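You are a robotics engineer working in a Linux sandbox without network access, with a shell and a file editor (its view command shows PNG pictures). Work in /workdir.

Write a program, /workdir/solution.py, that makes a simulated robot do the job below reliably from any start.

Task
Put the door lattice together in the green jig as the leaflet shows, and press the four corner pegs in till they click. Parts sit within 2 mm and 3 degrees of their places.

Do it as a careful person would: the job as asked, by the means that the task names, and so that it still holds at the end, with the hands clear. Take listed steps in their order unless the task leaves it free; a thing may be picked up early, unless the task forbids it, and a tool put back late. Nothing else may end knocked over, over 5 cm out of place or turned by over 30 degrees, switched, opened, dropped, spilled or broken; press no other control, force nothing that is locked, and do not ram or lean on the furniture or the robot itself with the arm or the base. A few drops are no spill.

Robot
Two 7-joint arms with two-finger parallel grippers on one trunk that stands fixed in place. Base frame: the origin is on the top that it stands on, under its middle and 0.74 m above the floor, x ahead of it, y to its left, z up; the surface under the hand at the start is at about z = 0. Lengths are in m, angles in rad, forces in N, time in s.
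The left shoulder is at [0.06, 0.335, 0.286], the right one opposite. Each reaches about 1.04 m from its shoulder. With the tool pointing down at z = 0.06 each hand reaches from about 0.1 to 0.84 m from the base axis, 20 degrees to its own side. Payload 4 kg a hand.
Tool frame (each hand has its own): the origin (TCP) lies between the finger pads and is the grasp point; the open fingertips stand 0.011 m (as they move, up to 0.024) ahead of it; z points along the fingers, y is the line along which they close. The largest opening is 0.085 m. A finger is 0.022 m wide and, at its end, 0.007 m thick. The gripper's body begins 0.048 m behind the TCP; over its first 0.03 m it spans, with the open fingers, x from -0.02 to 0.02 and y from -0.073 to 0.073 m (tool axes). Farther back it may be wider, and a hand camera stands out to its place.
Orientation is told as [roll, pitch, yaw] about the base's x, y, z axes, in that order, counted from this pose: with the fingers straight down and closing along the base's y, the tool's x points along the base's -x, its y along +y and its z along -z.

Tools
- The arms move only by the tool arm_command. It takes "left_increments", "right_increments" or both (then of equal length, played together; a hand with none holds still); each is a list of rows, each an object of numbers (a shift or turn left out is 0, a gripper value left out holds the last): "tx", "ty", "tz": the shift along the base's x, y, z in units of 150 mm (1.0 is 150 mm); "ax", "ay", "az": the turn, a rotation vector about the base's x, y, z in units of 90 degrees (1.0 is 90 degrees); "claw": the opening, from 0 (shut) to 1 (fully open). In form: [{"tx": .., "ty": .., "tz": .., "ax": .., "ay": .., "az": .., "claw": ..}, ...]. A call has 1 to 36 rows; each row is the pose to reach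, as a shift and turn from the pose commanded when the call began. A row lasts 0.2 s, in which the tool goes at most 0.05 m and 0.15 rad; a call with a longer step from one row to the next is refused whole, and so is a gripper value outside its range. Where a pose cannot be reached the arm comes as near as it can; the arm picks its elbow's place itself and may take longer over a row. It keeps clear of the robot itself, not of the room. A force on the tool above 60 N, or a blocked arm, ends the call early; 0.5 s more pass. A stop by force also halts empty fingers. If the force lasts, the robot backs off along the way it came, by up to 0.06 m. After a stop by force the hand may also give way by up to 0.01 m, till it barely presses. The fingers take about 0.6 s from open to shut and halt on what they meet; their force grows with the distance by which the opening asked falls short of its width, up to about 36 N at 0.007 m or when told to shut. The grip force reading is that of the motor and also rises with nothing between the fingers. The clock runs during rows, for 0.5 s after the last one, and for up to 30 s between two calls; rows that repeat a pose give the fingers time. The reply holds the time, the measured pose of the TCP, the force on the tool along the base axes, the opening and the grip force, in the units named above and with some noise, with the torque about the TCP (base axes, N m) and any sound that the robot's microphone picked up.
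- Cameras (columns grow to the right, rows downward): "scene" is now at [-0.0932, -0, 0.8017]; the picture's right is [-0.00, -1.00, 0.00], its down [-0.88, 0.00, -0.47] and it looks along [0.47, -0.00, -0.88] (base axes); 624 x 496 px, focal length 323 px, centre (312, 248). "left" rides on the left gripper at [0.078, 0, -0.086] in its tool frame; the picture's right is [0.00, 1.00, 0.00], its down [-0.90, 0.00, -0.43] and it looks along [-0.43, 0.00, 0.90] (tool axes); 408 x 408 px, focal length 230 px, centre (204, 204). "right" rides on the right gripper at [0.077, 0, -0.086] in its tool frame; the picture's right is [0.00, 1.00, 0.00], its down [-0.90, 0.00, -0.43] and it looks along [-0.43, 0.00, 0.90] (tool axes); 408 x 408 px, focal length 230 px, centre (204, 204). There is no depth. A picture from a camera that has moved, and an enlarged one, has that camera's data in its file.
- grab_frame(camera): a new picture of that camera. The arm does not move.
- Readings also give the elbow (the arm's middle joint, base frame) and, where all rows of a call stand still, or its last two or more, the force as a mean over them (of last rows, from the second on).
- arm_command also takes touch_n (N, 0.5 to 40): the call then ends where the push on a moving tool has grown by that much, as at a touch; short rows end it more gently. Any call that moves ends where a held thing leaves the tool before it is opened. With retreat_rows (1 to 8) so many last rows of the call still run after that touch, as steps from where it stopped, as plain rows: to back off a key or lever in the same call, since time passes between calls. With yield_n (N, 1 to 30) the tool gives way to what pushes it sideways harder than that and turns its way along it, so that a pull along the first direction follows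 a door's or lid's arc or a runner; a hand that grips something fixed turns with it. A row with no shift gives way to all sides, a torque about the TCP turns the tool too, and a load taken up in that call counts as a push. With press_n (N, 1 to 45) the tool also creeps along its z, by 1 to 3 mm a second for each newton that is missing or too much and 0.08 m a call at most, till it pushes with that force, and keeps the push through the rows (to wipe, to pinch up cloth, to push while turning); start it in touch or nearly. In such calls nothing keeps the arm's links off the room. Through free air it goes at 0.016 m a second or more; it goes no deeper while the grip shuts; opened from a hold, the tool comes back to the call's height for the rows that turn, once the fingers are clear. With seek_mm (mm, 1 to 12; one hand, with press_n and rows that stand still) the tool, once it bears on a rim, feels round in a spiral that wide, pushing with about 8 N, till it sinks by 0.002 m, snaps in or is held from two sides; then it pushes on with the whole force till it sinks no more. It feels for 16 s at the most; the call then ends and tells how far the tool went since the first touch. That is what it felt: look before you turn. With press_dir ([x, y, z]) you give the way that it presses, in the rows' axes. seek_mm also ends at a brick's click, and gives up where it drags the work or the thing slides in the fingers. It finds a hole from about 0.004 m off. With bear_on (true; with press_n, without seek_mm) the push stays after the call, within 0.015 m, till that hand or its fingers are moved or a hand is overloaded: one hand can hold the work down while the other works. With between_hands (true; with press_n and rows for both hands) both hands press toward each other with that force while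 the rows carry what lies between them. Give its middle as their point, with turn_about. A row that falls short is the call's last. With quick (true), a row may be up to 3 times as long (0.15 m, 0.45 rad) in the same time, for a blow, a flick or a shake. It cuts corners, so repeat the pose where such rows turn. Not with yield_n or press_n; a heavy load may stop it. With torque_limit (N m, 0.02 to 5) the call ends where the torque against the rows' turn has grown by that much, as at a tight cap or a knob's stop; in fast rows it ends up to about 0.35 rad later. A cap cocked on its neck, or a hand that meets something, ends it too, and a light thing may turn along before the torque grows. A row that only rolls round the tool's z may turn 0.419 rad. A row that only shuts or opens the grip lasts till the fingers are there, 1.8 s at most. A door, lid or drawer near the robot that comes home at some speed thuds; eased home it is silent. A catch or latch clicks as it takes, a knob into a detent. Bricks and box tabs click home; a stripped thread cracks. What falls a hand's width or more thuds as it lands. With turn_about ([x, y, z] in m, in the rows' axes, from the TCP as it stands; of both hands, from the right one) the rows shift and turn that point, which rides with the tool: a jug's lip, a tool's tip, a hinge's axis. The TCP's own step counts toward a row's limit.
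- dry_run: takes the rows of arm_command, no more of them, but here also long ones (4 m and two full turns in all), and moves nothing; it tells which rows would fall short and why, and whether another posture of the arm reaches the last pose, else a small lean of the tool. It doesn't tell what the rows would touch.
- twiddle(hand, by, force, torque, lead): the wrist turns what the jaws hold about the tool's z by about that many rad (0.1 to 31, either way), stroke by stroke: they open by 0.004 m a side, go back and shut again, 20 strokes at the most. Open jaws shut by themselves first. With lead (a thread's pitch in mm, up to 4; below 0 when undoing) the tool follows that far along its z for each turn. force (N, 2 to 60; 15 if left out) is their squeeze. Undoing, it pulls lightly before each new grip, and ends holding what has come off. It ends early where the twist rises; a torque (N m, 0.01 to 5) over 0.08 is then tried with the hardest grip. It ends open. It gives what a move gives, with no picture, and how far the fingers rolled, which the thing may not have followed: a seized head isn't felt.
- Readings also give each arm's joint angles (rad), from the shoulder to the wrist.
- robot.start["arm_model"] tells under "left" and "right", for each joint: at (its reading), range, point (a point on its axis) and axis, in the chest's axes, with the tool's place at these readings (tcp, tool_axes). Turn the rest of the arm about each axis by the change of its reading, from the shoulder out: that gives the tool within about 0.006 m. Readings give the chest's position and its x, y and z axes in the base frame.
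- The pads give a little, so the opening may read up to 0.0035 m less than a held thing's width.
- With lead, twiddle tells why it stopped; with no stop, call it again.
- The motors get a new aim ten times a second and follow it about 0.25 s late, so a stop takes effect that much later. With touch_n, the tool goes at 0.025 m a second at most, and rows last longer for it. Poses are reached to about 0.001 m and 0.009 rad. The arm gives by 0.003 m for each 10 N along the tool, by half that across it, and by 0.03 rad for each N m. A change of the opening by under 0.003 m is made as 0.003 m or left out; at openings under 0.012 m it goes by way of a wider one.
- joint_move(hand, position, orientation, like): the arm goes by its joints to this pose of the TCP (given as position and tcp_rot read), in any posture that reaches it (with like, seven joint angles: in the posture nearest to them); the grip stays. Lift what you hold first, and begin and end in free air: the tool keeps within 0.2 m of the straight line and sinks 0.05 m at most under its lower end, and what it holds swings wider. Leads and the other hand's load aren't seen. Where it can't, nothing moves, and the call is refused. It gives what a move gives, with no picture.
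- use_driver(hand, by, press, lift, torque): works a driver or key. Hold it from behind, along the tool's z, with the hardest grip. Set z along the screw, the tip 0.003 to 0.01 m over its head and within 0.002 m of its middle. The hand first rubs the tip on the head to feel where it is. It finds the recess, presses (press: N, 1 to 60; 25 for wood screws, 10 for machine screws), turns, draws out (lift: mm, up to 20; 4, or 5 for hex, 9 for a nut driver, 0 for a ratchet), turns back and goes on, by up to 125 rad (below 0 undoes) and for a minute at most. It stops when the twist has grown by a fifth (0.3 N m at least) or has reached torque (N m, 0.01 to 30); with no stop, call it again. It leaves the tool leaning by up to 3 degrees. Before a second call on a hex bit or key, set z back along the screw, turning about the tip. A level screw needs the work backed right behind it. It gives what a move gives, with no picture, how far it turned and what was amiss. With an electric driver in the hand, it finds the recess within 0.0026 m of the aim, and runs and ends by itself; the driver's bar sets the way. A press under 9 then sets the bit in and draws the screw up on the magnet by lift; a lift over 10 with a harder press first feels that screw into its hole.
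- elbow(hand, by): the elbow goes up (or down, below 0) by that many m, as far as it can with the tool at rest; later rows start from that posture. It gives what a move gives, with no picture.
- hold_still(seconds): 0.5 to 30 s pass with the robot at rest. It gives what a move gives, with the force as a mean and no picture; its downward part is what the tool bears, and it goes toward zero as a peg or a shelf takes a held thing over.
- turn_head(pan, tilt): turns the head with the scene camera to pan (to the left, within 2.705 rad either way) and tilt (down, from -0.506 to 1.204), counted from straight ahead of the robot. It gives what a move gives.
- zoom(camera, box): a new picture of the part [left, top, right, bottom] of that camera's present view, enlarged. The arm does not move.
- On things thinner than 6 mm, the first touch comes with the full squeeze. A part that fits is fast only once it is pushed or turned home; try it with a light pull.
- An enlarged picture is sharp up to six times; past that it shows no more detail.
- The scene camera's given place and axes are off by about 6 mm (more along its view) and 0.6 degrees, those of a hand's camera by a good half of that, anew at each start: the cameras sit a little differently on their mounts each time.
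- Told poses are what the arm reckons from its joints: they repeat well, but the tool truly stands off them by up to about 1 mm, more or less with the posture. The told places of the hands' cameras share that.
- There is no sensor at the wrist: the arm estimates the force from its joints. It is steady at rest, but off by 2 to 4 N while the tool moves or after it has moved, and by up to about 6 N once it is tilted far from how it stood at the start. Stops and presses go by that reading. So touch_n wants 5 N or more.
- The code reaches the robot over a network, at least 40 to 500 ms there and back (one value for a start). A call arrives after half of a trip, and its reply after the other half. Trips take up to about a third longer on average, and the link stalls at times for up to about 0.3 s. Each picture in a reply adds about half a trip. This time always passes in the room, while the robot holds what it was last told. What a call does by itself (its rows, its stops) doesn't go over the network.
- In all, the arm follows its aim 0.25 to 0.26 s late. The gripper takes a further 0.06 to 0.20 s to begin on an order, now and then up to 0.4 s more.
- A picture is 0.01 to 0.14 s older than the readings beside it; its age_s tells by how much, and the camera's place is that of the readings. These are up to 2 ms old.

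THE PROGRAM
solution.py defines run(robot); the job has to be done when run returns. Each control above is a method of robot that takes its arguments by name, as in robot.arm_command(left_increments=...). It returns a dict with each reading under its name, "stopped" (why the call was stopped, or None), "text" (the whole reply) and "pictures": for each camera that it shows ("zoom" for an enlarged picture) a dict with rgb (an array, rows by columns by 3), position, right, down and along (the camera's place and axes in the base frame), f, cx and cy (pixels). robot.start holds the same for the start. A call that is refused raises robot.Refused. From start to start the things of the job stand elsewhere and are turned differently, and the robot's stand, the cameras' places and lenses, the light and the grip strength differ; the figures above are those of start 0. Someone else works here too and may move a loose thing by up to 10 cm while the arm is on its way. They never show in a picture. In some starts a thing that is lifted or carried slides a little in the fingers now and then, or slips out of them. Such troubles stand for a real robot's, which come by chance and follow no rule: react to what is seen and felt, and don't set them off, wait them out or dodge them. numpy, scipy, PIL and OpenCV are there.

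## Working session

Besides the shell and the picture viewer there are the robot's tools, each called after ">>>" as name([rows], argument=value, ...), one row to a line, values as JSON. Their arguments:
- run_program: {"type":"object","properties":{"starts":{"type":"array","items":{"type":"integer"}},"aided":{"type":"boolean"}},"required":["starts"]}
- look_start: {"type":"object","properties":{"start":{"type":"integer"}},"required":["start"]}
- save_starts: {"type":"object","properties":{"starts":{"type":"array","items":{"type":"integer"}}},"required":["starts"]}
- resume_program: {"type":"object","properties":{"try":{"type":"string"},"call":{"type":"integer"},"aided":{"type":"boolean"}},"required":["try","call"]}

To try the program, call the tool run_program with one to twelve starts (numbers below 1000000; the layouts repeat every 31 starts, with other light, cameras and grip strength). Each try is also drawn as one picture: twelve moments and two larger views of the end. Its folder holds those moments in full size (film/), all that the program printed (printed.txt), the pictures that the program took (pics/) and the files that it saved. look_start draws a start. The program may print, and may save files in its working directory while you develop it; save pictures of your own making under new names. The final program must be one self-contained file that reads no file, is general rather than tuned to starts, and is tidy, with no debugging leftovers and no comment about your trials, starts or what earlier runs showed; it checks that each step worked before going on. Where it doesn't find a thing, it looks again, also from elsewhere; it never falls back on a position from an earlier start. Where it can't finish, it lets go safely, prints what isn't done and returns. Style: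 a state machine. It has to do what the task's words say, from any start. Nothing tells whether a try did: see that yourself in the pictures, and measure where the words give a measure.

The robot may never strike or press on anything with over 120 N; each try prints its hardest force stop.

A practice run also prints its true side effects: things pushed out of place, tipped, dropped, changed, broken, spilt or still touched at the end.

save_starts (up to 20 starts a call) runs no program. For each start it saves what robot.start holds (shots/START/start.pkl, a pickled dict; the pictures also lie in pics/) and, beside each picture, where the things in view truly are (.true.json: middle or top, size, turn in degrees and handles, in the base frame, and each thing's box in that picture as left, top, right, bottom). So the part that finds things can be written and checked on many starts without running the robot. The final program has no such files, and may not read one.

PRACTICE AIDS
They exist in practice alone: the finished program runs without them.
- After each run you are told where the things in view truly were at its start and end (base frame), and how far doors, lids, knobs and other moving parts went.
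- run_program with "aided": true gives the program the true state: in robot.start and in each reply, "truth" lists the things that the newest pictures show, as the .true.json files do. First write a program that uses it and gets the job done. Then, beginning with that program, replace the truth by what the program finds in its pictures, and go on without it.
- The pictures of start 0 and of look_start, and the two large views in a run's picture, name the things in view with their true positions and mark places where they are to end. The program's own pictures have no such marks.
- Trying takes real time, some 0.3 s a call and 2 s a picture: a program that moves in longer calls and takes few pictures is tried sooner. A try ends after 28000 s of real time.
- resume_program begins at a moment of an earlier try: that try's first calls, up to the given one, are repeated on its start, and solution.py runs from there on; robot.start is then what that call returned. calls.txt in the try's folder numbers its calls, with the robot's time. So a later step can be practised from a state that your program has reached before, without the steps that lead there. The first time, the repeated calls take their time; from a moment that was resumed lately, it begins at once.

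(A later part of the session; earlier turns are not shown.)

```bash
cd /workdir && sed -n 1,420p src/h_job.py
```

```text
# ---------------------------------------------------------------- the job

MOST_TRIES = 20
HEAD_POSES = ((0.0, 1.086), (0.0, 0.9), (0.35, 1.0), (-0.35, 1.0))
CALIBRATION_POSES = ((200, 0, 0.1, 0.22), (110, 20, 0.12, 0.2), (20, 0, -0.06, 0.22), (60, 0, -0.08, 0.12))
SEARCH_SPOTS = [np.array([x, side * y, 0]) for x, y in ((0.2, 0.5), (0.42, 0.45), (0.5, 0.15), (0.2, 0.17), (0.02, 0.55))
                for side in (-1, 1)]


class Job:
    """The state machine: each state is a method that returns the next state, or None at the end."""

    def __init__(self, robot):
        self.rig = Rig(robot)
        self.arm, self.bench, self.setup = self.rig.arms[0], None, self.prepare
        self.errand = self.deliver = self.place = self.goal = self.gripped = self.due = None
        self.first_views, self.confirmed, self.suspects, self.searches = [], [], [], None
        self.tries = self.presses = self.inspections = 0

    def run(self):
        state = self.prepare
        state = load_state(self) or state  #DEV
        while state:
            log('STATE', state.__name__, 't %.0f' % self.rig.readings['t'], 'tries', self.tries)  #DEV
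            try:
                state = state()
            except (Trouble, self.rig.robot.Refused) as trouble:
                print(f"Setback: {trouble}")
                log('TROUBLE', trouble)  #DEV
                self.suspects += getattr(trouble, "spots", [])
                self.tries += 1
                state = self.recover if self.tries <= MOST_TRIES else self.finish

    # -- moves and looks

    def park(self, arm):
        if apart(arm.tool, arm.parking) > 0.02:
            self.travel(arm, arm.parking, FULL_GAP, alone=False)
            if abs(arm.read("joint angles")[2]) > 0.3:
                arm.repose(arm.parking)

    def travel(self, arm, goal, gap=None, alone=True):
        """Take a hand to a pose in free air; if it is to work alone, the other one is parked first."""
        if alone:
            self.park(self.rig.other(arm))
        poses = route(arm, goal, self.bench)
        dev_drop(self, arm, poses)  #DEV
        stopped = arm.play(poses, gap) if poses else "no way leads there"
        log('   travel', arm.name, goal[:3, 3] * 1000, angles_of(goal) / DEG, len(poses or []), 'miss %.1f' % (apart(arm.tool, goal) * 1000), stopped)  #DEV
        if stopped or apart(arm.tool, goal) > 4 * MM:
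            arm.mishaps.append(goal)
            raise Trouble(f"the {arm.name} hand did not get to its pose ({stopped or 'out of reach'})")

    def look(self, points, offsets, yaw, first=None):
        """A picture of the points by a hand that can see them all, as a list that is empty if neither can."""
        first = first or self.arm
        for arm in (first, self.rig.other(first)):
            for tool in itertools.islice(vantages(arm, points, offsets, yaw, self.bench.walls), 6):
                self.park(self.rig.other(arm))
                if route(arm, tool, self.bench):
                    self.travel(arm, tool, FULL_GAP)
                    arm.straighten()
                    return [arm.view()]
        return []

    def look_at_patch(self, spot, half, offsets):
        arm = max(self.rig.arms, key=lambda arm: arm.side * spot[1])
        patch = [(spot[0] + dx, spot[1] + dy, 0) for dx in (-half, half) for dy in (-half, half)]
        return self.look(patch, np.array(offsets), arm.side * 150 * DEG, arm)

    def sight_lattice(self, points, across):
        """Views of points of the lattice from two sides, each with the jig's pose in it."""
        yaw = angles_of(self.arm.tool)[0]
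        return self.bench.sightings([view for side in (1, -1) for view in self.look(points, [0.2 * UP + side * 0.11 * across], yaw)])

    def tool_goal(self, lift=0.0):
        return shifted(self.bench.jig @ self.goal @ inverse(self.arm.held.pose), UP * lift)

    def easiest(self, goals):
        """The goal to which the working hand can bring what it holds most easily, or None."""
        arm = self.arm
        return best_goal(arm, arm.tool, arm.held, arm.gap, goals, self.bench.everything)[1]

    def peg_has_turned(self, view, limit=0.12):
        """Whether the held peg has turned in the fingers by more than the limit; it is then taken to sit as it is seen."""
        arm, head = self.arm, pose((0, 0, PEG_HEAD / 2 * MM))
        start = arm.load[0].pose
        guesses = [Thing("peg", start @ head @ pose(turn=(0, tilt, 0)) @ inverse(head)) for tilt in np.arange(-4, 5) / 4]
        peg = likeliest(guesses, [view], self.bench.built, [1.5 * MM, MM, 2 * MM, 0.01, 0.1, 0], 5 * MM)
        log('   turned', peg and (turn_of(inverse(start) @ peg.pose), peg.quality))  #DEV
        if peg and abs(turn_of(inverse(start) @ peg.pose)[1]) < limit:
            return False
        arm.held = peg.seen_from(inverse(arm.tool)) if peg else arm.held
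        return True

    def measure_held(self, view):
        """Fit the held part to a view from its hand. False if it has slid too far to go on with."""
        arm, start = self.arm, self.gripped
        if start.kind == "peg" and self.peg_has_turned(view):
            return False
        into = inverse(view.eye) @ arm.tool
        sight = Sight(view, start.body, lambda values: into @ moved(start.pose, values), self.bench.built)
        free = fit([sight], [4 * MM, 1.5 * MM, 3 * MM, 0.01, 0.06, 0.015], (8 * MM, 4 * MM, 2 * MM, MM))
        spread = [MM, 1.5 * MM, MM, 0.01, 0.04, 0.01] if start.kind == "peg" else [4 * MM, 1.5 * MM, 0.4 * MM, 0.005, 0.005, 0.015]
        result = fit([sight], spread, (6 * MM, 3 * MM, 1.5 * MM, 0.8 * MM))
        log('   free', free.values * 1000, free.doubt * 1000, '%.2f' % free.support, free.count)  #DEV
        log('   held', result.values * 1000, result.doubt * 1000, '%.2f' % result.support, result.count)  #DEV
        slid = abs(free.values[2]) > 4 * MM or abs(free.values[4]) > (0.15 if start.kind == "peg" else 0.06)
        arm.held = Thing(start.kind, moved(start.pose, free.values if slid else result.values))
        show(view, arm.load, 'held')  #DEV
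        return not slid and result.support > 0.6 and result.doubt[0] < MM

    def on_top(self, point):
        """Choose the hand that can best set its shut fingertips, or their lower edge, on a point. Returns its pose there."""
        options = []
        for arm, turn, tilt in itertools.product(self.rig.arms, range(-150, 181, 30), (0, 14, -14, 25, -25)):
            tool = pinch(point, angles_of(arm.tool)[0] + turn * DEG, tilt * DEG, 0, 0, -np.sign(tilt) * FINGER_HALF)
            options.append((arm.effort(tool) + abs(turn) / 200 + abs(tilt) / 15 + 0.7 * (arm is not self.arm), arm, tool))
        _, self.arm, tool = min(options, key=lambda option: option[0])
        return tool

    def tops(self, place):
        """The points at which a part that is in its place can be pressed."""
        part = place.seen_from(self.bench.jig)
        return [part.middle + UP * PEG_HEAD * MM] if part.kind == "peg" else part.spine(-0.044, 2) + UP * HEIGHT / 2 * MM

    def press_down(self, place, forces):
        """Press a part with the shut fingertips, with one force after the other till it clicks."""
        clicks = self.rig.clicks
        for point in self.tops(place):
            tool, arm = self.on_top(point), self.arm
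            self.travel(arm, shifted(tool, UP * 0.02), 0.0)
            for force in forces:
                if self.rig.clicks == clicks:
                    above = arm.lower(shifted(tool, -0.03 * UP), force, 0.003) - 0.03
                    log('   press', force, above * 1000, (arm.tool[:3, 3] - tool[:3, 3]) * 1000, arm.read('contact_force'), self.rig.clicks)  #DEV
            arm.line(tool @ pose((0, 0, -0.045)))

    def accept(self):
        """Count the place as filled. The state that checks it stays due till the part has passed or failed."""
        self.bench.filled.append(self.place)
        self.due, self.presses = self.press_peg if self.place.kind == "peg" else self.check, 0

    def leave(self):
        """Let go of the part in its place, and go on to check it."""
        self.arm.let_go(self.arm.gap + RELEASE)
        self.accept()
        self.arm.rise(0.04)
        return self.due

    def reject(self):
        """Count the place of the part last put in as empty again."""
        self.bench.filled.remove(self.place)
        self.due = None

    def succeed(self):
        self.tries, self.searches, self.due = 0, None, None
        for arm in self.rig.arms:
            arm.mishaps.clear()
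        return self.choose

    # -- states: getting to know the table

    def prepare(self):
        """Clear the head's view, and find the jig and the leaflet."""
        for arm in self.rig.arms:
            arm.repose(arm.parking)
        for pan, tilt in HEAD_POSES:
            self.rig.call("turn_head", pan=pan, tilt=tilt)
            self.first_views = self.rig.scene_views()
            learn_table_colour(self.first_views)
            jig = find_jig(self.first_views)
            leaflet = jig is not None and find_leaflet(self.first_views, jig)
            if leaflet:
                self.bench, self.setup = Bench(jig, self.rig.posts + [leaflet]), self.calibrate
                return self.calibrate
        raise Trouble("the jig and the leaflet were not found")

    def calibrate(self):
        """Learn from the jig how each camera sits on its mount."""
        bench = self.bench
        for arm in self.rig.arms:
            views = []
            for yaw, tilt, aside, height in CALIBRATION_POSES:
                tool = stance(bench.jig[:3, 3] + [0, arm.side * aside, height], arm.side * yaw * DEG, tilt * DEG)
                self.park(self.rig.other(arm))
                if route(arm, tool, bench):
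                    self.travel(arm, tool, FULL_GAP)
                    views.append(arm.view())
            if len(views) < 2:
                raise Trouble(f"the {arm.name} hand cannot get over the jig")
            learn_table_colour(views)
            jig, result = calibrate(views, bench.jig)
            log('   calib', jig[:3, 3] * 1000, '%.4f' % heading(jig), result.values[:6] * 1000, result.doubt * 1000, result.support)  #DEV
            if result.support < 0.5:
                raise Trouble(f"the {arm.name} camera does not show the jig clearly")
            bench.calibrated = bench.jig = jig
        calibrate(self.first_views, bench.jig, hold_jig=True)
        bench.update(self.first_views)
        log('   loose', *map(desc, bench.loose))  #DEV
        self.setup = None
        return self.choose

    def survey(self):
        """Look over the whole table from the head."""
        for arm in self.rig.arms:
            self.park(arm)
        views = self.rig.scene_views()
        self.bench.update(views)
        self.confirmed = []
        log('   loose', *map(desc, self.bench.loose))  #DEV
        for view in views: show(view, self.bench.loose, 'survey')  #DEV
        return self.choose

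    def search(self):
        """A part is missing: look from the head, then with the hands at one patch of the table after the other."""
        if self.searches is None:
            self.searches = [(spot, False) for spot in SEARCH_SPOTS] + [(spot, True) for spot in [self.bench.jig[:3, 3]] + SEARCH_SPOTS]
            return self.survey
        if not self.searches:
            print(f"No {NAMES[self.bench.open_places()[0].kind]} was found that can be taken.")
            return self.finish
        spot, from_all_sides = self.searches.pop(0)
        if from_all_sides:
            self.suspects.append(spot)
            return self.comb
        views = self.look_at_patch(spot, 0.1, [(0.05, 0, 0.3), (0.15, 0, 0.3)])
        self.confirmed = self.bench.update(views) if views else []
        log('   seen', *map(desc, self.confirmed))  #DEV
        for view in views: show(view, self.bench.loose, 'search')  #DEV
        return self.choose

    def comb(self):
        """Look from four sides at a spot where a part may lie astray, or may have got into its place after all."""
        bench, spot = self.bench, self.suspects[0]
        views = [view for dx, dy in ((1, 0), (0, 1), (-1, 0), (0, -1))
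                 for view in self.look_at_patch(spot, 0.11, [(0.1 * dx, 0.11 * dy, 0.27)])]
        self.suspects.pop(0)
        if self.place in bench.open_places() and math.dist(self.place.seen_from(bench.jig).middle[:2], spot[:2]) < 0.1:
            aside, proud = bench.measure(self.place, bench.sightings(views))
            if aside < 2 * MM and proud < (14 if self.place.kind == "peg" else 1.5) * MM:
                self.suspects.clear()
                self.accept()
                return self.due
        if len(views) > 1:
            bench.jig = bench.calibrated
            bench.track(views)
            self.confirmed = find_astray(views, spot, bench.everything)
            bench.loose += self.confirmed
            log('   astray', spot * 1000, len(views), *map(desc, self.confirmed))  #DEV
            for view in views: show(view, bench.loose, 'comb')  #DEV
            self.suspects = [other for other in self.suspects if not self.confirmed and math.dist(other[:2], spot[:2]) > 0.08]
        return self.choose

    # -- states: fetching a part

    def ways_to_fetch(self, parts, places):
        """Errands, each with the state that follows the grip, that bring a part in: straight, or by way of the table."""
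        bench, arms = self.bench, self.rig.arms
        ways = [(errand, self.carry) for thing in parts if (errand := errand_into(bench, arms, thing, places))]
        if not any(errand.cost < 3 for errand, _ in ways):
            for thing in parts:
                errand = best_errand(bench, arms, thing, handy_goals(bench, arms, thing, places))
                if not errand and thing.kind == "peg":
                    errand = best_errand(bench, arms, thing, goals_on_table(bench, thing))
                if errand:
                    errand.cost += 2.5
                    ways.append((errand, self.lay_down))
        return ways

    def ways_to_turn(self, bars, place):
        """Errands that turn a bar which has the wrong side up by passing it from hand to hand."""
        ways = []
        for bar, arm in itertools.product(bars, self.rig.arms):
            if not right_way_up(bar, place):
                if errand := best_errand(self.bench, [arm], bar, goals_to_pass(self.bench, arm, bar, place)):
                    errand.cost += 4 * abs(bar.pose[2, 2])
                    ways.append((errand, self.hand_over))
        return ways

    def choose(self):
        """Pick the next part, the hand and the grasp. Whatever lies astray is dealt with first."""
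        save_state(self)  #DEV
        bench, strays = self.bench, self.bench.strays
        bench.jig = bench.calibrated
        places = [place for k, place in enumerate(bench.open_places()) if k == 0 or place.kind == "peg"]
        if self.tries > MOST_TRIES:
            return self.finish
        if self.suspects:
            return self.comb
        if strays:
            ways = self.ways_to_fetch(strays, places) if len(strays) == 1 else []
            if not ways and (errand := best_errand(bench, self.rig.arms, strays[0], goals_on_table(bench, strays[0]))):
                ways = [(errand, self.lay_down)]
        elif places:
            parts = [thing for thing in bench.loose if thing.kind == places[0].kind]
            ways = self.ways_to_fetch(parts, places)
            if not ways and (len(parts) >= bench.wanted.count(places[0].kind) or self.searches == []):
                ways = self.ways_to_turn(parts, places[0])
        else:
            return self.inspect
        if not ways:
            return self.open_up if strays else self.search
        self.errand, self.deliver = min(ways, key=lambda way: way[0].cost - (way[0].thing in self.confirmed))
        self.arm, self.place = self.errand.arm, self.errand.place
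        log('   errand', self.arm.name, desc(self.errand.thing), self.deliver.__name__, self.place and self.place.middle * 1000, 'cost %.2f open %.0f' % (self.errand.cost, self.errand.opening * 1000), angles_of(self.errand.grasp.tool) / DEG, (inverse(self.errand.grasp.tool) @ self.errand.thing.pose)[:3, 3] * 1000)  #DEV
        return self.take if self.errand.thing in self.confirmed else self.approach

    def open_up(self):
        """The fingers have no room round a stray: have a lattice bar beside it taken out, or leave it be."""
        bench, stray = self.bench, self.bench.strays[0]
        bars, bare = [place for place in bench.filled if place in bench.steps[3] + bench.steps[4]], copy.copy(bench)
        bare.filled = [place for place in bench.filled if place not in bars]
        if bars and best_errand(bare, self.rig.arms, stray, goals_on_table(bench, stray)):
            bar = min(bars, key=lambda bar: (bar.kind == "pale", clearance(stray.corners, [bar.seen_from(bench.jig)], 1.0)))
            bench.filled.remove(bar)
            bench.loose.append(bar.seen_from(bench.jig))
        else:
            print(f"A {NAMES[stray.kind]} lies where it cannot be taken.")
            bench.loose.remove(stray)
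            bench.walls.append(stray)
        return self.choose

    def approach(self):
        """Look at the chosen part and its neighbours, a bar from its side."""
        self.tries += 1
        thing = self.errand.thing
        aside = np.cross(UP, thing.pose[:3, 0]) * 0.1 if thing.kind in BARS else flat(0, 0, 0, self.tries)[:3, 0] * 0.02
        height = UP * (0.24 + 0.03 * (self.tries % 3))
        views = self.look(thing.spine(0.015), [height + aside, height - aside], angles_of(self.errand.grasp.tool)[0])
        self.confirmed = self.bench.update(views) if views else [thing]
        if thing.aloft and not any(other.aloft for other in self.confirmed):
            self.suspects.append(thing.middle)
        log('   seen', *map(desc, self.confirmed))  #DEV
        for view in views: show(view, self.bench.loose, 'approach')  #DEV
        return self.choose

    def take(self):
        """Look once more from just above the part, go down round it and grip it."""
        arm, errand, thing, self.confirmed = self.arm, self.errand, self.errand.thing, []
        others = [other for other in self.bench.everything if other is not thing]
        up = thing.upward if thing.kind in BARS else UP
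        self.travel(arm, shifted(errand.grasp.tool, up * 0.03), errand.opening)
        view = arm.view(thing.corners)
        fresh, result = follow(thing, [view], others)
        log('   pre', result.values * 1000, result.doubt * 1000, '%.2f' % result.support, result.count)  #DEV
        show(view, [fresh], 'take')  #DEV
        if result.support > 0.6 and (not self.place or result.doubt[:2].max() < MM):
            tool = fresh.pose @ inverse(thing.pose) @ errand.grasp.tool
            if room_to_take(self.bench, thing, tool, errand.opening) < errand.room - 0.7 * MM:
                thing.pose, self.confirmed = fresh.pose, [thing]
                self.tries += 1
                return self.choose
            arm.settle(shifted(tool, up * 0.018), 0.5 * MM)
            above = arm.lower(tool, 10)
            log('   down', above * 1000, apart(arm.tool, tool) * 1000, arm.read('contact_force'))  #DEV
            if above < 2 * MM and arm.take(fresh, errand.grasp.width, errand.opening):
                self.bench.loose.remove(thing)
                self.gripped = arm.held
                return self.deliver
            for either in self.rig.arms:
                either.mishaps.append(tool)
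            arm.rise(0.04)
        elif self.tries > 2:
            arm.mishaps.append(errand.grasp.tool)
        if thing.aloft:
            self.bench.loose.remove(thing)
            raise Trouble(f"a {NAMES[thing.kind]} does not lie as it seemed to", [thing.middle])
        return self.approach

    def hand_over(self):
        """Hold the bar out aslant, and have the other hand take it by its other two faces."""
        bench, giver, taker = self.bench, self.arm, self.rig.other(self.arm)
        goal = self.easiest(goals_to_pass(bench, giver, giver.upright_load, bench.open_places()[0]))
        if goal is None:
            return self.lay_down
        self.travel(giver, goal @ inverse(giver.held.pose))
        grasp = grasp_to_take_over(taker, giver.load[0], giver.tool, bench.everything)
        if grasp is None:
            return self.lay_down
        opening = grasp.width + PASSING_PLAY
        self.travel(taker, grasp.tool @ pose((0, 0, -0.05)), opening, alone=False)
        view = taker.view()
        bar, result = refine(giver.load[0], [view], giver.outfit[:1], [5 * MM, 2 * MM, 2 * MM, 0.01, 0.04, 0.04], 9 * MM)
        log('   pass', result.values * 1000, result.doubt * 1000, '%.2f' % result.support, result.count)  #DEV
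        show(view, [bar], 'pass')  #DEV
        tool = bar.pose @ inverse(giver.load[0].pose) @ grasp.tool
        if result.support > 0.5 and not taker.line(tool, 0.008, touch_n=12) and taker.take(bar, grasp.width, opening):
            giver.let_go(giver.gap + PASSING_PLAY)
            giver.back_off(0.06)
            self.arm = taker
        else:
            taker.back_off(0.06)
        return self.lay_down

    def lay_down(self):
        """Lay the held part on a free spot of the table, to take it afresh from there."""
        arm, bench, thing = self.arm, self.bench, self.arm.upright_load
        goal = self.easiest(handy_goals(bench, self.rig.arms, thing, bench.open_places()))
        if goal is None:
            goal = self.easiest([goal for goal in goals_on_table(bench, thing) if goal[0, 3] > 0.27])
        if goal is None:
            raise Trouble("there is no free spot on the table")
        tool = goal @ inverse(arm.held.pose)
        self.travel(arm, shifted(tool, UP * 0.03))
        above = arm.lower(shifted(tool, -4 * MM * UP), 7)
        log('   laid', above * 1000, arm.read('contact_force'))  #DEV
        bench.loose.append(laid_flat(Thing(thing.kind, goal)))
        arm.let_go(arm.gap + 2 * RELEASE)
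        arm.rise(0.04)
        if above > 0.012:
            self.suspects.append(goal[:3, 3])
        return self.choose

    # -- states: putting a part in

    def carry(self):
        """Bring the part high over its place, and see how it and the jig stand to the hand's camera."""
```

```bash
cd /workdir && sed -n 420,600p src/h_job.py; cat src/z_dev.py
```

```text
        """Bring the part high over its place, and see how it and the jig stand to the hand's camera."""
        arm, bench, place = self.arm, self.bench, self.place
        goal = self.easiest([bench.jig @ goal for goal in goals_in_jig(place)])
        if goal is None:
            return self.lay_down
        self.goal = inverse(bench.jig) @ goal
        self.travel(arm, self.tool_goal(0.065 if place.kind in BARS else 0.045))
        view = arm.view() if place.kind in BARS else self.view_of_hole()
        if not self.measure_held(view):
            return self.lay_down
        bench.locate_jig(view, arm.load, mark=bench.stile_under(place) if place.kind == "peg" else None)
        return self.seat if place.kind in BARS else self.insert

    def seat(self):
        """Aim from just above the place, lower the bar into its notches and let go."""
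        arm = self.arm
        if hand_room(self.tool_goal(), arm.gap + RELEASE, self.bench.built) < MM:
            return self.lay_down
        arm.settle(self.tool_goal(0.026), MM)
        view = arm.view()
        if not self.measure_held(view):
            return self.lay_down
        self.bench.locate_jig(view, arm.load, 0.25)
        arm.settle(self.tool_goal(0.022))
        for sway in (0.8 * MM, 1.4 * MM, 2 * MM, 0):
            above = arm.lower(self.tool_goal(-3 * MM), 12) - 3 * MM
            log('   seat', above * 1000, (arm.tool[:3, 3] - self.tool_goal()[:3, 3]) * 1000, arm.read('contact_force'), arm.read('wrist_torque'))  #DEV
            if above < 1.5 * MM or not sway:
                break
            # The bar rides on a chamfer: circle with a light push till it slips in.
            arm.play([shifted(self.tool_goal(above - 4 * MM), sway * flat(0, 0, 0, turn)[:3, 0])
                      for turn in np.arange(12) * 60 * DEG] + [self.tool_goal(above - 2 * MM)])
        if above > 4 * MM:
            arm.rise(0.04)
            raise Trouble(f"a {NAMES[self.place.kind]} does not go into its place", [arm.load[0].middle])
        return self.leave()

    def check(self):
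        """See from both sides that the bar lies flush in its place; press it down if it stands proud."""
        place, placed = self.place, self.place.seen_from(self.bench.jig)
        aside, proud = self.bench.measure(place, self.sight_lattice(placed.spine(0.01), np.cross(UP, placed.pose[:3, 0])))
        if aside < 2.5 * MM and proud < (2.2 if self.presses else 1.5) * MM:
            return self.succeed()
        if aside < 2.5 * MM and proud < 0.01 and self.presses < 2:
            self.presses += 1
            self.press_down(place, [10 + 10 * self.presses])
            return self.check
        self.reject()
        raise Trouble(f"a {NAMES[place.kind]} does not lie in its place", [placed.middle])

    def view_of_hole(self):
        parts = self.arm.load + [self.place.seen_from(self.bench.jig)]
        return self.arm.view(np.vstack([part.corners for part in parts]))

    def insert(self):
        """Aim the peg's tip at its hole, start it in and let go."""
        arm, bench = self.arm, self.bench

        def depth():
            return PEG_START - (arm.tool[2, 3] - self.tool_goal()[2, 3])

        arm.settle(self.tool_goal(PEG_START + 0.014), 0.5 * MM)
        bench.locate_jig(self.view_of_hole(), arm.load, 0.5, bench.stile_under(self.place))
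        arm.settle(self.tool_goal(PEG_START + 3 * MM))
        arm.lower(self.tool_goal(), 7, 0.003)
        log('   insert', depth() * 1000, (arm.tool[:3, 3] - self.tool_goal()[:3, 3]) * 1000, arm.read('contact_force'))  #DEV
        if depth() < 2 * MM:
            arm.play([arm.tool] * 3, press_n=8, seek_mm=3, press_dir=[0, 0, -1])
            log('   seek', depth() * 1000, arm.rig.readings['stopped'])  #DEV
            if self.peg_has_turned(self.view_of_hole(), 0.35):
                arm.rise(0.03)
                raise Trouble("a peg has turned in the fingers")
        for force in (12, 18):
            if 2 * MM < depth() < 6 * MM:
                arm.lower(shifted(arm.tool, UP * (depth() - PEG_START - 4 * MM)), force, 0.002)
                log('   deeper', depth() * 1000, (arm.tool[:3, 3] - self.tool_goal()[:3, 3]) * 1000, arm.read('contact_force'))  #DEV
        if depth() < 4 * MM:
            arm.rise(0.03)
            raise Trouble("a peg does not go into its hole")
        return self.leave()

    def gauge_peg(self):
        """How far the peg is off its hole and how far it stands proud, seen from the hand over it or else from two sides."""
        bench, view = self.bench, self.view_of_hole()
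        bench.locate_jig(view, mark=bench.stile_under(self.place))
        errors = bench.measure(self.place, [(view, bench.jig)])
        if max(errors) == math.inf:
            errors = bench.measure(self.place, self.sight_lattice(self.tops(self.place), bench.jig[:3, 0]))
        return errors

    def press_peg(self):
        """Press the peg, harder and harder, till it clicks and is seen to be home."""
        tool, clicks = self.on_top(self.tops(self.place)[0]), self.rig.clicks
        self.travel(self.arm, tool @ pose((0, 0, -0.045)), 0.0)
        for turn, forces in enumerate(((14, 28, 40), (40, None), (None,), ())):
            aside, proud = self.gauge_peg()
            if proud < 1.8 * MM and (self.rig.clicks > clicks or turn > 1):
                return self.succeed()
            if aside > 2.5 * MM or not forces:
                break
            self.press_down(self.place, forces)
        self.arm.mishaps.append(tool)
        self.reject()
        raise Trouble("a peg is not home in its hole", self.tops(self.place))

    # -- states: mishaps and the end

    def recover(self):
        """Get the hands clear and empty, and look again."""
        for arm in self.rig.arms:
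            if arm.cramped:
                arm.rise(max(0.0, 0.24 - arm.tool[2, 3]))
                arm.repose(arm.tool)
            elif arm.tool[2, 3] < 0.09:
                arm.rise(0.04)
            if arm.held:
                self.arm = arm
                return self.lay_down
        return self.setup or self.due or (self.comb if self.suspects else self.survey)

    def faults(self):
        """The filled places whose parts are not seen to be home, from four sides."""
        jig = self.bench.jig
        corners = carry(jig, [(x, y, 0.03) for x in (-0.14, 0.14) for y in (-0.11, 0.11)])
        sightings = self.sight_lattice(corners, jig[:3, 0]) + self.sight_lattice(corners, jig[:3, 1])
        return [place for place in self.bench.filled if max(self.bench.measure(place, sightings)) > 2.2 * MM]

    def inspect(self):
        """Look over the finished lattice, press down what stands proud, and fetch a top bar that has come out."""
        faults = self.faults()
        for place in faults:
            self.press_down(place, [30])
        faults = faults and self.faults()
        for place in faults:
            self.bench.filled.remove(place)
        self.inspections += 1
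        if faults and self.inspections < 3 and all(place in self.bench.steps[4] for place in faults):
            self.suspects += [place.seen_from(self.bench.jig).middle for place in faults]
            return self.comb
        return self.finish

    def finish(self):
        """Let go safely, clear the hands, and tell what is not done."""
        for arm in sorted(self.rig.arms, key=lambda arm: not arm.held):
            with contextlib.suppress(Trouble, self.rig.robot.Refused):
                if arm.held:
                    arm.lower(shifted(arm.tool, -UP * (arm.load[0].corners[:, 2].min() + 3 * MM)), 7)
                    arm.let_go(arm.gap + RELEASE)
                    arm.rise(0.05)
                if self.bench:
                    self.park(arm)
        if self.due:
            self.reject()
        wanted = (self.bench or Bench(None, [])).wanted
        if wanted:
            print("Not in place:", ", ".join(f"{wanted.count(kind)} x {NAMES[kind]}" for kind in dict.fromkeys(wanted)))
        else:
            print("The lattice is together and its pegs are home.")
        self.rig.scene_views()  #DEV


def run(robot):
    robot = dev_wrap(robot)  #DEV
    Job(robot).run()


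import pickle, os
np.set_printoptions(precision=2, suppress=True, linewidth=200)
_LOG = None
def log(*a):
    global _LOG
    if _LOG is None: _LOG = open('log.txt', 'w')
    print(*a, file=_LOG, flush=True)
def show(view, things, name): pass
def desc(t):
    z = t.pose[2, 2]; st = 'U' if z > .7 else 'D' if z < -.7 else 'S'
    return f"{t.kind}{st}({t.middle[0]*1000:.0f},{t.middle[1]*1000:.0f},{t.middle[2]*1000:.0f} q{t.quality:.2f})"
class dev_wrap:
    def __init__(self, robot):
        self._r = robot; self.start = robot.start; self.Refused = robot.Refused; self._n = 0
        self._f = open('replies.pkl', 'wb'); self._put('start', {}, dict(robot.start))
    def _put(self, name, kw, rep):
        rep = dict(rep)
        if rep.get('pictures'): rep['pictures'] = {k: {a: b for a, b in p.items() if a != 'rgb'} for k, p in rep['pictures'].items()}
        pickle.dump((name, kw, rep), self._f); self._f.flush()
    def __getattr__(self, name):
        def call(**kw):
            self._n += 1
            rep = getattr(self._r, name)(**kw); self._put(name, kw, rep)
            if name in ('grab_frame', 'zoom'): log('   pic', self._n, name)
            elif rep.get('stopped') or 'sound' in rep.get('text', '') or 'heard' in rep.get('text', ''): log('   call', self._n, name, '|', rep.get('stopped'), '|', [l for l in rep['text'].split('\n') if not l.startswith(('left_', 'right_', 'chest', 'head', 't:'))])
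            return rep
        return call
RESUME = None
def save_state(job):
    b = job.bench; allp = [p for s in b.steps for p in s]
    pickle.dump(dict(jig=b.calibrated, walls=[(t.kind, t.pose) for t in b.walls], loose=[(t.kind, t.pose) for t in b.loose], filled=[allp.index(p) for p in b.filled],
        cams=[(c.correction, c.table_colour) for c in (job.rig.camera, job.rig.arms[0].camera, job.rig.arms[1].camera)], readings={k: v for k, v in job.rig.readings.items() if k != 'pictures'}),
        open('state%d.pkl' % job.rig.robot._n, 'wb'))
    log('   saved', job.rig.robot._n)
def load_state(job):
    if not RESUME: return None
    d = pickle.load(open(RESUME, 'rb')); b = job.bench = Bench(d['jig'], [Thing(*t) for t in d['walls']])
    allp = [p for s in b.steps for p in s]; b.filled = [allp[i] for i in d['filled']]; b.loose = [Thing(*t) for t in d['loose']]
    for c, v in zip((job.rig.camera, job.rig.arms[0].camera, job.rig.arms[1].camera), d['cams']): c.correction, c.table_colour = v
    job.rig.call('hold_still', seconds=0.5)
    return job.survey
DROP_RATE = 0.0
DROP_KINDS = ('rail', 'dark', 'stile', 'pale', 'peg')
_drops = dict(rng=None, n=0)
def dev_drop(job, arm, poses):
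    if not (DROP_RATE and arm.held and poses and len(poses) > 8 and arm.held.kind in DROP_KINDS): return
    if _drops['rng'] is None: _drops['rng'] = np.random.default_rng(int(job.rig.robot.start['left_position'][0] * 1e4) + int(job.rig.robot.start['right_position'][2] * 1e4))
    rng = _drops['rng']; u, v = rng.random(2)
    if u > DROP_RATE / (1 + job.tries // 3): return
    k = int(3 + v * (min(len(poses), 30) - 4)); base = arm.tool; rows = []
    for i, T in enumerate(poses[:k + 2]):
        turn = turn_of(T @ inverse(base))
        if np.linalg.norm(turn) > 2.9: break
        rows.append(dict(zip(("tx", "ty", "tz", "ax", "ay", "az"), map(float, [*(T[:3, 3] - base[:3, 3]) / 0.15, *turn / (math.pi / 2)]))))
    rows[-3]['claw'] = float((arm.gap + 0.004 + 0.008 * rng.random()) / FULL_GAP)
    job.rig.call('arm_command', **{f'{arm.name}_increments': rows}); log('   DEVDROP', arm.held.kind, arm.load[0].middle * 1000)
    arm.grip(0); raise Trouble('dev drop kept')
```

```bash
cd /workdir && cat src/e_arm.py src/f_bench.py
```

```text
# ---------------------------------------------------------------- arms

TOOL_DOWN = np.diag([-1.0, 1.0, -1.0])
FULL_GAP = 85.3 * MM
UPPER_ARM, FOREARM, WRIST_TO_TCP = 0.4208, 0.3144, 0.3095


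class Trouble(Exception):
    """A step cannot be done as things stand. spots are where a part may now lie astray."""

    def __init__(self, text, spots=()):
        super().__init__(text)
        self.spots = list(spots)


def stance(xyz, yaw, tilt=0.0, roll=0.0):
    """A tool pose. The camera is on the side behind the yaw; a tilt above 0 raises it over the fingers."""
    T = pose(xyz)
    T[:3, :3] = Rotation.from_euler("xyz", [roll, tilt, yaw]).as_matrix() @ TOOL_DOWN
    return T


def angles_of(tool):
    """Yaw, tilt and roll of a tool pose."""
    return Rotation.from_matrix(tool[:3, :3] @ TOOL_DOWN).as_euler("xyz")[::-1]


def apart(a, b):
    """How far two poses are apart, counting a turn as the shift that it makes 0.1 m from the axis."""
    return max(np.linalg.norm(a[:3, 3] - b[:3, 3]), 0.1 * np.linalg.norm(a[:3, :3] - b[:3, :3]) / math.sqrt(2))


def eased(count):
    t = np.arange(1, count + 1) / count
    return 0.5 * t + 0.25 * (1 - np.cos(math.pi * t))


def straight(start, goal, step, turn_step=0.11):
    """Poses on the straight way from start to goal, starting and ending gently."""
    shift, turn = goal[:3, 3] - start[:3, 3], turn_of(goal @ inverse(start))
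    count = int(max(np.linalg.norm(shift) / step, np.linalg.norm(turn) / turn_step)) + 1
    out = []
    for t in eased(count):
        T = pose(turn=turn * t) @ start
        T[:3, 3] = start[:3, 3] + shift * t
        out.append(T)
    return out


class Arm:
    """One arm: where it can reach, and its moves."""

    def __init__(self, rig, name):
        self.rig, self.name = rig, name
        self.side = 1 if name == "left" else -1
        model = rig.robot.start["arm_model"][name]
        self.limits = np.array(model["range"])
        self.shoulder = np.array(rig.readings["chest position"]) + [*model["point"][0][:2], 0]
        self.parking = stance(self.shoulder + [0.04, self.side * 0.325, -0.025], math.pi)
        self.camera = Camera()
        self.lens = View(rig.robot.start["pictures"][name], self.camera)
        self.mount = inverse(self.tool) @ self.lens.told
        self.held, self.mishaps = None, []

    def read(self, what):
        return self.rig.readings[f"{self.name}_{what}"]

    @property
    def tool(self):
        roll, tilt, yaw = self.read("tcp_rot")
        return stance(self.read("position"), yaw, tilt, roll)

    @property
    def gap(self):
        return self.read("finger_gap")

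    @property
    def cramped(self):
        """Whether a joint stands at an end of its range."""
        return np.abs(self.limits - np.array(self.read("joint angles"))[:, None]).min() < 0.08

    def posture(self, tool):
        """With the elbow up: the wrist's distance from the shoulder, and the last three joints' angles."""
        along = tool[:3, 2]
        to_wrist = tool[:3, 3] - WRIST_TO_TCP * along - self.shoulder
        span = np.linalg.norm(to_wrist)
        normal = unit(np.cross(UP, to_wrist))
        cos = np.clip((span ** 2 + FOREARM ** 2 - UPPER_ARM ** 2) / (2 * span * FOREARM), -1, 1)
        forearm = (cos * to_wrist + math.sqrt(1 - cos ** 2) * np.cross(normal, to_wrist)) / span
        hinge = unit(np.cross(forearm, along))
        swing = math.atan2(np.cross(normal, hinge) @ forearm, normal @ hinge)
        twist = math.atan2(np.cross(-hinge, tool[:3, 1]) @ along, -hinge @ tool[:3, 1])
        return span, swing, math.acos(np.clip(forearm @ along, -1, 1)), twist

    def joints(self, tool):
        """The seven joint angles for a pose, with the elbow up."""
        span, swing, bend, twist = self.posture(tool)
        x, y, z = tool[:3, 3] - WRIST_TO_TCP * tool[:3, 2] - self.shoulder
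        lift = math.acos(np.clip((span ** 2 + UPPER_ARM ** 2 - FOREARM ** 2) / (2 * span * UPPER_ARM), -1, 1))
        fold = math.acos(np.clip((span ** 2 - UPPER_ARM ** 2 - FOREARM ** 2) / (2 * UPPER_ARM * FOREARM), -1, 1))
        return [-self.side * math.atan2(y, x), math.atan2(math.hypot(x, y), z) - lift, 0.0, fold,
                self.side * swing, bend, self.side * twist]

    def repose(self, goal):
        """Go to a pose in free air by the joints, ending with the elbow up; failing that, on an arc."""
        try:
            self.rig.call("joint_move", hand=self.name, position=[float(v) for v in goal[:3, 3]],
                          orientation=[float(v) for v in angles_of(goal)[::-1]], like=self.joints(goal))
        except self.rig.robot.Refused:
            self.play(self.swing(self.tool, goal, 0.035))

    def straighten(self):
        """Bring the elbow back up where it has wandered aside."""
        if abs(self.read("joint angles")[2]) > 0.6:
            before = self.read("joint angles")  #DEV
            with contextlib.suppress(self.rig.robot.Refused):
                self.rig.call("elbow", hand=self.name, by=0.2)
            log('   elbow', self.name, np.array(before), np.array(self.read("joint angles")))  #DEV

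    def strain(self, tool):
        """0 for an easy pose; it grows near the joints' limits, the robot's body and past mishaps, up to inf."""
        span, swing, bend, twist = self.posture(tool)
        x, y, _ = tool[:3, 3] - WRIST_TO_TCP * tool[:3, 2] - self.shoulder
        inward = -self.side * math.atan2(y, x)
        from_twin = math.hypot(x, y + 2 * self.shoulder[1])
        spare = min((span - 0.255) / 0.05, (0.715 - span) / 0.06, (bend - 0.2) / 0.3, (1.95 - bend) / 0.3,
                    (2.0 - abs(swing)) / 0.8, (2.75 - abs(twist)) / 0.6, (1.3 - inward) / 0.4, (from_twin - 0.2) / 0.1)
        if spare < 0:
            return math.inf
        return max(0.0, 1 - spare) ** 2 + 2 * sum(apart(tool, T) < 0.02 for T in self.mishaps)

    def effort(self, tool):
        """The strain of working at a pose, to which the hand comes from above."""
        return max(self.strain(tool), self.strain(shifted(tool, 0.06 * UP)))

    def swing(self, start, goal, step):
        """Poses from start to goal on an arc round the shoulder, turning the way that the wrist allows."""
        def polar(T):
            x, y, z = T[:3, 3] - [*self.shoulder[:2], 0]
            return np.array([math.hypot(x, y), math.atan2(y, x), z, *angles_of(T)])

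        def between(a, b):
            length = max(np.linalg.norm([b[0] - a[0], (b[1] - a[1]) * max(a[0], b[0]), b[2] - a[2]]) / step,
                         np.abs(b[3:] - a[3:]).sum() / 0.11)
            return [stance((self.shoulder[0] + r * math.cos(az), self.shoulder[1] + r * math.sin(az), z), *turns)
                    for r, az, z, *turns in a + np.outer(eased(int(length) + 1), b - a)]

        def jump(poses):
            twists = [self.posture(T)[3] for T in [start] + poses]
            return np.abs(np.diff(twists)).max()

        a, b = polar(start), polar(goal)
        b[3] = a[3] + wrap(b[3] - a[3])
        short_way = between(a, b)
        if jump(short_way) < 2.5:
            return short_way
        b[3] -= math.copysign(2 * math.pi, b[3] - a[3])
        return min(short_way, between(a, b), key=jump)

    def sees(self, tool, points, gap):
        """Which points the camera would see from a tool pose."""
        points = carry(inverse(tool), points)
        seen = carry(inverse(self.mount @ self.camera.correction), points)
        inside = self.lens.shows(self.lens.pixels(seen), 12)
        return inside & (gripper_body(round(gap / MM)).strike(self.mount[:3, 3], points) > 1)

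    def view(self, points=None):
        """A picture from the hand; with points, one that is enlarged round them."""
        box = None
        if points is not None:
            size = self.lens.size[0]
            uv = self.lens.pixels(carry(inverse(self.tool @ self.mount @ self.camera.correction), points))
            half = np.clip(np.ptp(uv, axis=0).max() / 2 + 30, size / 6, size / 2)
            middle = np.clip((uv.min(axis=0) + uv.max(axis=0)) / 2, half, size - half)
            box = [*(middle - half), *(middle + half)]
        return self.rig.view(self.name, self.camera, box, [(gripper_body(round(self.gap / MM)), self.tool)])

    @property
    def load(self):
        """What the hand holds, as a list of things in the base frame."""
        return [self.held.seen_from(self.tool)] if self.held else []

    @property
    def upright_load(self):
        """The held thing as it would be turned with the hand straight down."""
        return self.held.seen_from(stance((0, 0, 0), 0))

    @property
    def outfit(self):
        """The hand and what it holds, as things that may be in the other hand's way."""
        return [Thing("hand", self.tool)] + self.load

    def play(self, poses, gap=None, **options):
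        """Move through the poses. Returns why the move was stopped, or None."""
        base = self.tool
        while poses:
            rows = []
            for T in poses[:36]:
                turn = turn_of(T @ inverse(base))
                if np.linalg.norm(turn) > 2.9:
                    break
                values = [*(T[:3, 3] - base[:3, 3]) / 0.15, *turn / (math.pi / 2)]
                rows.append(dict(zip(("tx", "ty", "tz", "ax", "ay", "az"), map(float, values))))
                if gap is not None:
                    rows[-1]["claw"] = float(np.clip(gap / FULL_GAP, 0, 1))
            before = self.load
            stopped = self.rig.call("arm_command", **{f"{self.name}_increments": rows}, **options)["stopped"]
            if self.held and self.gap < 2.5 * MM:
                last_seen, self.held = (self.load + before if stopped else before + self.load), None
                raise Trouble(f"a {NAMES[last_seen[0].kind]} slipped out of the fingers", [thing.middle for thing in last_seen])
            if stopped:
                return stopped
            base, poses = poses[len(rows) - 1], poses[len(rows):]
        return None

    def line(self, goal, step=0.02, gap=None, **options):
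        return self.play(straight(self.tool, goal, step) + [goal], gap, **options)

    def grip(self, gap):
        return self.play([self.tool] * 2, gap)

    def rise(self, by, gap=None):
        return self.line(shifted(self.tool, UP * by), gap=gap)

    def miss(self, goal):
        """How far the hand is from a pose, where height and lean count little."""
        shift, turn = goal[:3, 3] - self.tool[:3, 3], turn_of(goal @ inverse(self.tool))
        return max(np.linalg.norm(shift * [1, 1, 0.3]), np.linalg.norm(turn * [0.03, 0.03, 0.1]))

    def settle(self, goal, within=0.25 * MM):
        """Go to a pose close by, and correct what is left."""
        for slack in np.array([0, 0, 0.15, 0.3, 0.5]) * MM:
            if self.miss(goal) > within + slack and self.line(goal, 0.01):
                raise Trouble("the hand met something")
        if self.miss(goal) > 2 * MM:
            self.mishaps.append(goal)
            raise Trouble("the hand does not reach its pose")

    def back_off(self, by):
        return self.line(self.tool @ pose((0, 0, -by)))

    def lower(self, goal, force, step=0.005):
        """Go down to a pose till the hand meets that force (None: the arm's own limit). Returns how far it stays above."""
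        poses = straight(self.tool, goal, step) + [goal]
        stopped = self.play(poses, touch_n=force) if force else self.play(poses + [goal] * 10)
        above = self.tool[2, 3] - goal[2, 3]
        if not stopped and above > 8 * MM:
            # Rows count from the pose last commanded, so the part of it that was not followed is taken back.
            self.rise(above)
        return above

    def take(self, thing, width, opening):
        """Shut the fingers on a thing; open them again if they do not find its width."""
        self.grip(0)
        log('   grip', self.gap * 1000, self.read('grasp_force'), self.read('contact_force'))  #DEV
        if abs(self.gap - width + MM) < 3 * MM:
            self.held = thing.held_by(self.tool)
        else:
            self.grip(opening)
        return self.held is not None

    def let_go(self, gap):
        self.held = None
        self.grip(gap)


class Rig:
    """The robot: its latest readings, its arms and its cameras."""

    def __init__(self, robot):
        self.robot, self.readings = robot, dict(robot.start)
        self.arms = [Arm(self, name) for name in ("left", "right")]
        self.posts = [Thing("trunk", np.eye(4))] + [Thing("post", flat(*arm.shoulder[:2])) for arm in self.arms]
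        self.camera, self.clicks = Camera(), 0

    def other(self, arm):
        return next(other for other in self.arms if other is not arm)

    def call(self, control, **arguments):
        reply = getattr(self.robot, control)(**arguments)
        self.readings.update(reply)
        self.clicks += any(line.startswith("heard") and ("snap" in line or "click" in line) for line in reply["text"].split("\n"))
        return reply

    def view(self, name, camera, box=None, blockers=()):
        if box is None:
            picture = self.robot.grab_frame(camera=name)["pictures"][name]
        else:
            picture = self.robot.zoom(camera=name, box=[float(v) for v in box])["pictures"]["zoom"]
        return View(picture, camera, [(post.body, post.pose) for post in self.posts] + list(blockers))

    def scene_views(self):
        """Enlarged pictures from the head that cover the table."""
        whole, views = self.view("scene", self.camera), []
        for xs in ((0.0, 0.34), (0.28, 0.66)):
            for ys in ((0.22, 0.68), (-0.24, 0.24), (-0.68, -0.22)):
                uv = np.clip(whole.project([(x, y, 0) for x in xs for y in ys]), 0, whole.size)
                if np.ptp(uv, axis=0).min() > 20:
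                    views.append(self.view("scene", self.camera, [*uv.min(axis=0), *uv.max(axis=0)]))
        return views


# ---------------------------------------------------------------- what is known of the table

def share_seen(points, views, others=()):
    return np.any([view.shows(view.project(points)) & ~view.hidden(points, others) for view in views], axis=0).mean()


def shown_well(thing, views, others):
    """Whether the views show a thing whole and, for a bar, far enough from the side to tell where its notches are."""
    across = np.cross(UP, thing.pose[:3, 0])
    aslant = [view for view in views if thing.kind not in BARS or abs(unit(view.eye[:3, 3] - thing.middle) @ across) > 0.2]
    ends = thing.spine(5 * MM if thing.kind in BARS else 0) + UP * 5 * MM
    return bool(aslant) and share_seen(ends, aslant, others) == 1


class Bench:
    """The jig, the places in it that are filled, what lies loose, and what stands in the way.

    calibrated is the jig's pose for all cameras; jig is that pose, or one that suits the latest close view.
    """

    def __init__(self, jig, walls):
        self.calibrated, self.jig, self.walls = jig, jig, walls
        self.steps, self.filled, self.loose = lattice_places(), [], []

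    @property
    def built(self):
        return jig_things(self.jig) + [place.seen_from(self.jig) for place in self.filled]

    @property
    def everything(self):
        return self.walls + self.built + self.loose

    @property
    def strays(self):
        """The loose things that lie on the jig or on each other, the highest first."""
        return sorted((thing for thing in self.loose if thing.aloft), key=lambda thing: -thing.middle[2])

    @property
    def wanted(self):
        """The kinds of all the parts that are not in yet."""
        return [place.kind for step in self.steps for place in step if place not in self.filled]

    def open_places(self):
        """The empty places of the first step that is not complete."""
        for step in self.steps:
            places = [place for place in step if place not in self.filled]
            if places:
                return places
        return []

    def track(self, views):
        """Follow the loose things that the views show, and forget those that have gone. Returns those that are there."""
        fixed, kept, there = self.walls + self.built, [], []
        for thing in self.loose:
            if share_seen(thing.spine(), views, fixed) < 0.3:
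                kept.append(thing)
                continue
            fresh, result = follow(thing, views, fixed + [other for other in self.loose if other is not thing])
            if result.support > 0.55:
                there.append(fresh if result.doubt[:2].max() < MM else thing)
        self.loose = kept + there
        return there

    def update(self, views):
        """Bring the loose things up to date where the views show the table. Returns those that they show well."""
        fixed = self.walls + self.built
        tracked = [thing for thing in self.track(views) if shown_well(thing, views, fixed)]
        kept = [thing for thing in self.loose if thing.aloft or thing not in tracked]
        found = find_loose(views, fixed + kept)
        found += [thing for thing in tracked if not thing.aloft and clearance(thing.spine(-4 * MM), found) > 2 * MM]
        self.loose = kept + found
        return [thing for thing in self.loose if thing in tracked or (thing in found and shown_well(thing, views, fixed))]

    def locate_jig(self, view, others=(), doubt=1.0, mark=None):
        """Fit the jig, or a part in it as a mark, to a view from a hand, so that its pose suits that camera there."""
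        into, parts = inverse(view.eye), jig_things(np.eye(4)) + self.filled

        def sight(part):
            rest = [other.seen_from(self.jig) for other in parts if other is not part] + self.loose + list(others)
            return Sight(view, part.body, lambda values: into @ moved(self.jig, values) @ part.pose, rest)

        spread = doubt * np.array([2 * MM, 2 * MM, 0.7 * MM, 0.002, 0.002, 0.01])
        result = fit([sight(part) for part in ([mark] if mark else parts[:2])], spread, (5 * MM * doubt, 2 * MM, MM),
                     spread * [2, 2, 0, 0, 0, 0] if mark else None)
        log('   jig', result.values * 1000, result.doubt * 1000, '%.2f' % result.support, result.count)  #DEV
        if result.support > 0.5:
            seen = moved(self.jig, result.values)
            self.jig = flat(*seen[:3, 3], heading(seen))
        show(view, self.built + list(others), 'jig')  #DEV
        return result.support > 0.5

    def sightings(self, views):
        """The views that show the jig, each with the jig's pose in it."""
        return [(view, self.jig) for view in views if self.locate_jig(view)]

    def stile_under(self, place):
        return min((part for part in self.filled if part.kind == "stile"), key=lambda part: abs(part.middle[0] - place.middle[0]))

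    def measure(self, place, sightings):
        """How far the part of a place is off sideways and how far it stands proud (inf if it is not seen there)."""
        def sight(view, jig):
            into = inverse(view.eye) @ jig
            rest = [part.seen_from(jig) for part in jig_things(np.eye(4)) + self.filled if part is not place]
            return Sight(view, place.body, lambda values: into @ moved(start, values), rest + self.loose)

        if place.kind == "peg":
            start = shifted(place.pose, UP * 6 * MM)
            spread, search = [0.4 * MM, 0.4 * MM, 6 * MM, 0.03, 0.03, FIXED], [0, 0, 9 * MM, 0, 0, 0]
        else:
            start, tip = place.pose, np.abs(place.pose[1::-1, 0])
            spread, search = [2 * MM, 2 * MM, 4 * MM, *(0.003 + 0.03 * tip), 0.02], None
        result = fit([sight(*sighting) for sighting in sightings], spread, (8 * MM, 4 * MM, 2 * MM, MM), search)
        seen = Thing(place.kind, moved(start, result.values), result.support)
        log('   measure', place.kind, place.middle * 1000, (seen.spine(0, 2) - place.spine(0, 2)).ravel() * 1000, result.doubt * 1000, '%.2f' % result.support, result.count)  #DEV
        for view, jig in sightings: show(view, [seen.seen_from(jig)], 'measure')  #DEV
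        error = seen.spine(0, 2) - place.spine(0, 2)
        return (np.abs(error[:, :2]).max(), error[:, 2].max()) if result.support > 0.6 else (math.inf, math.inf)
```

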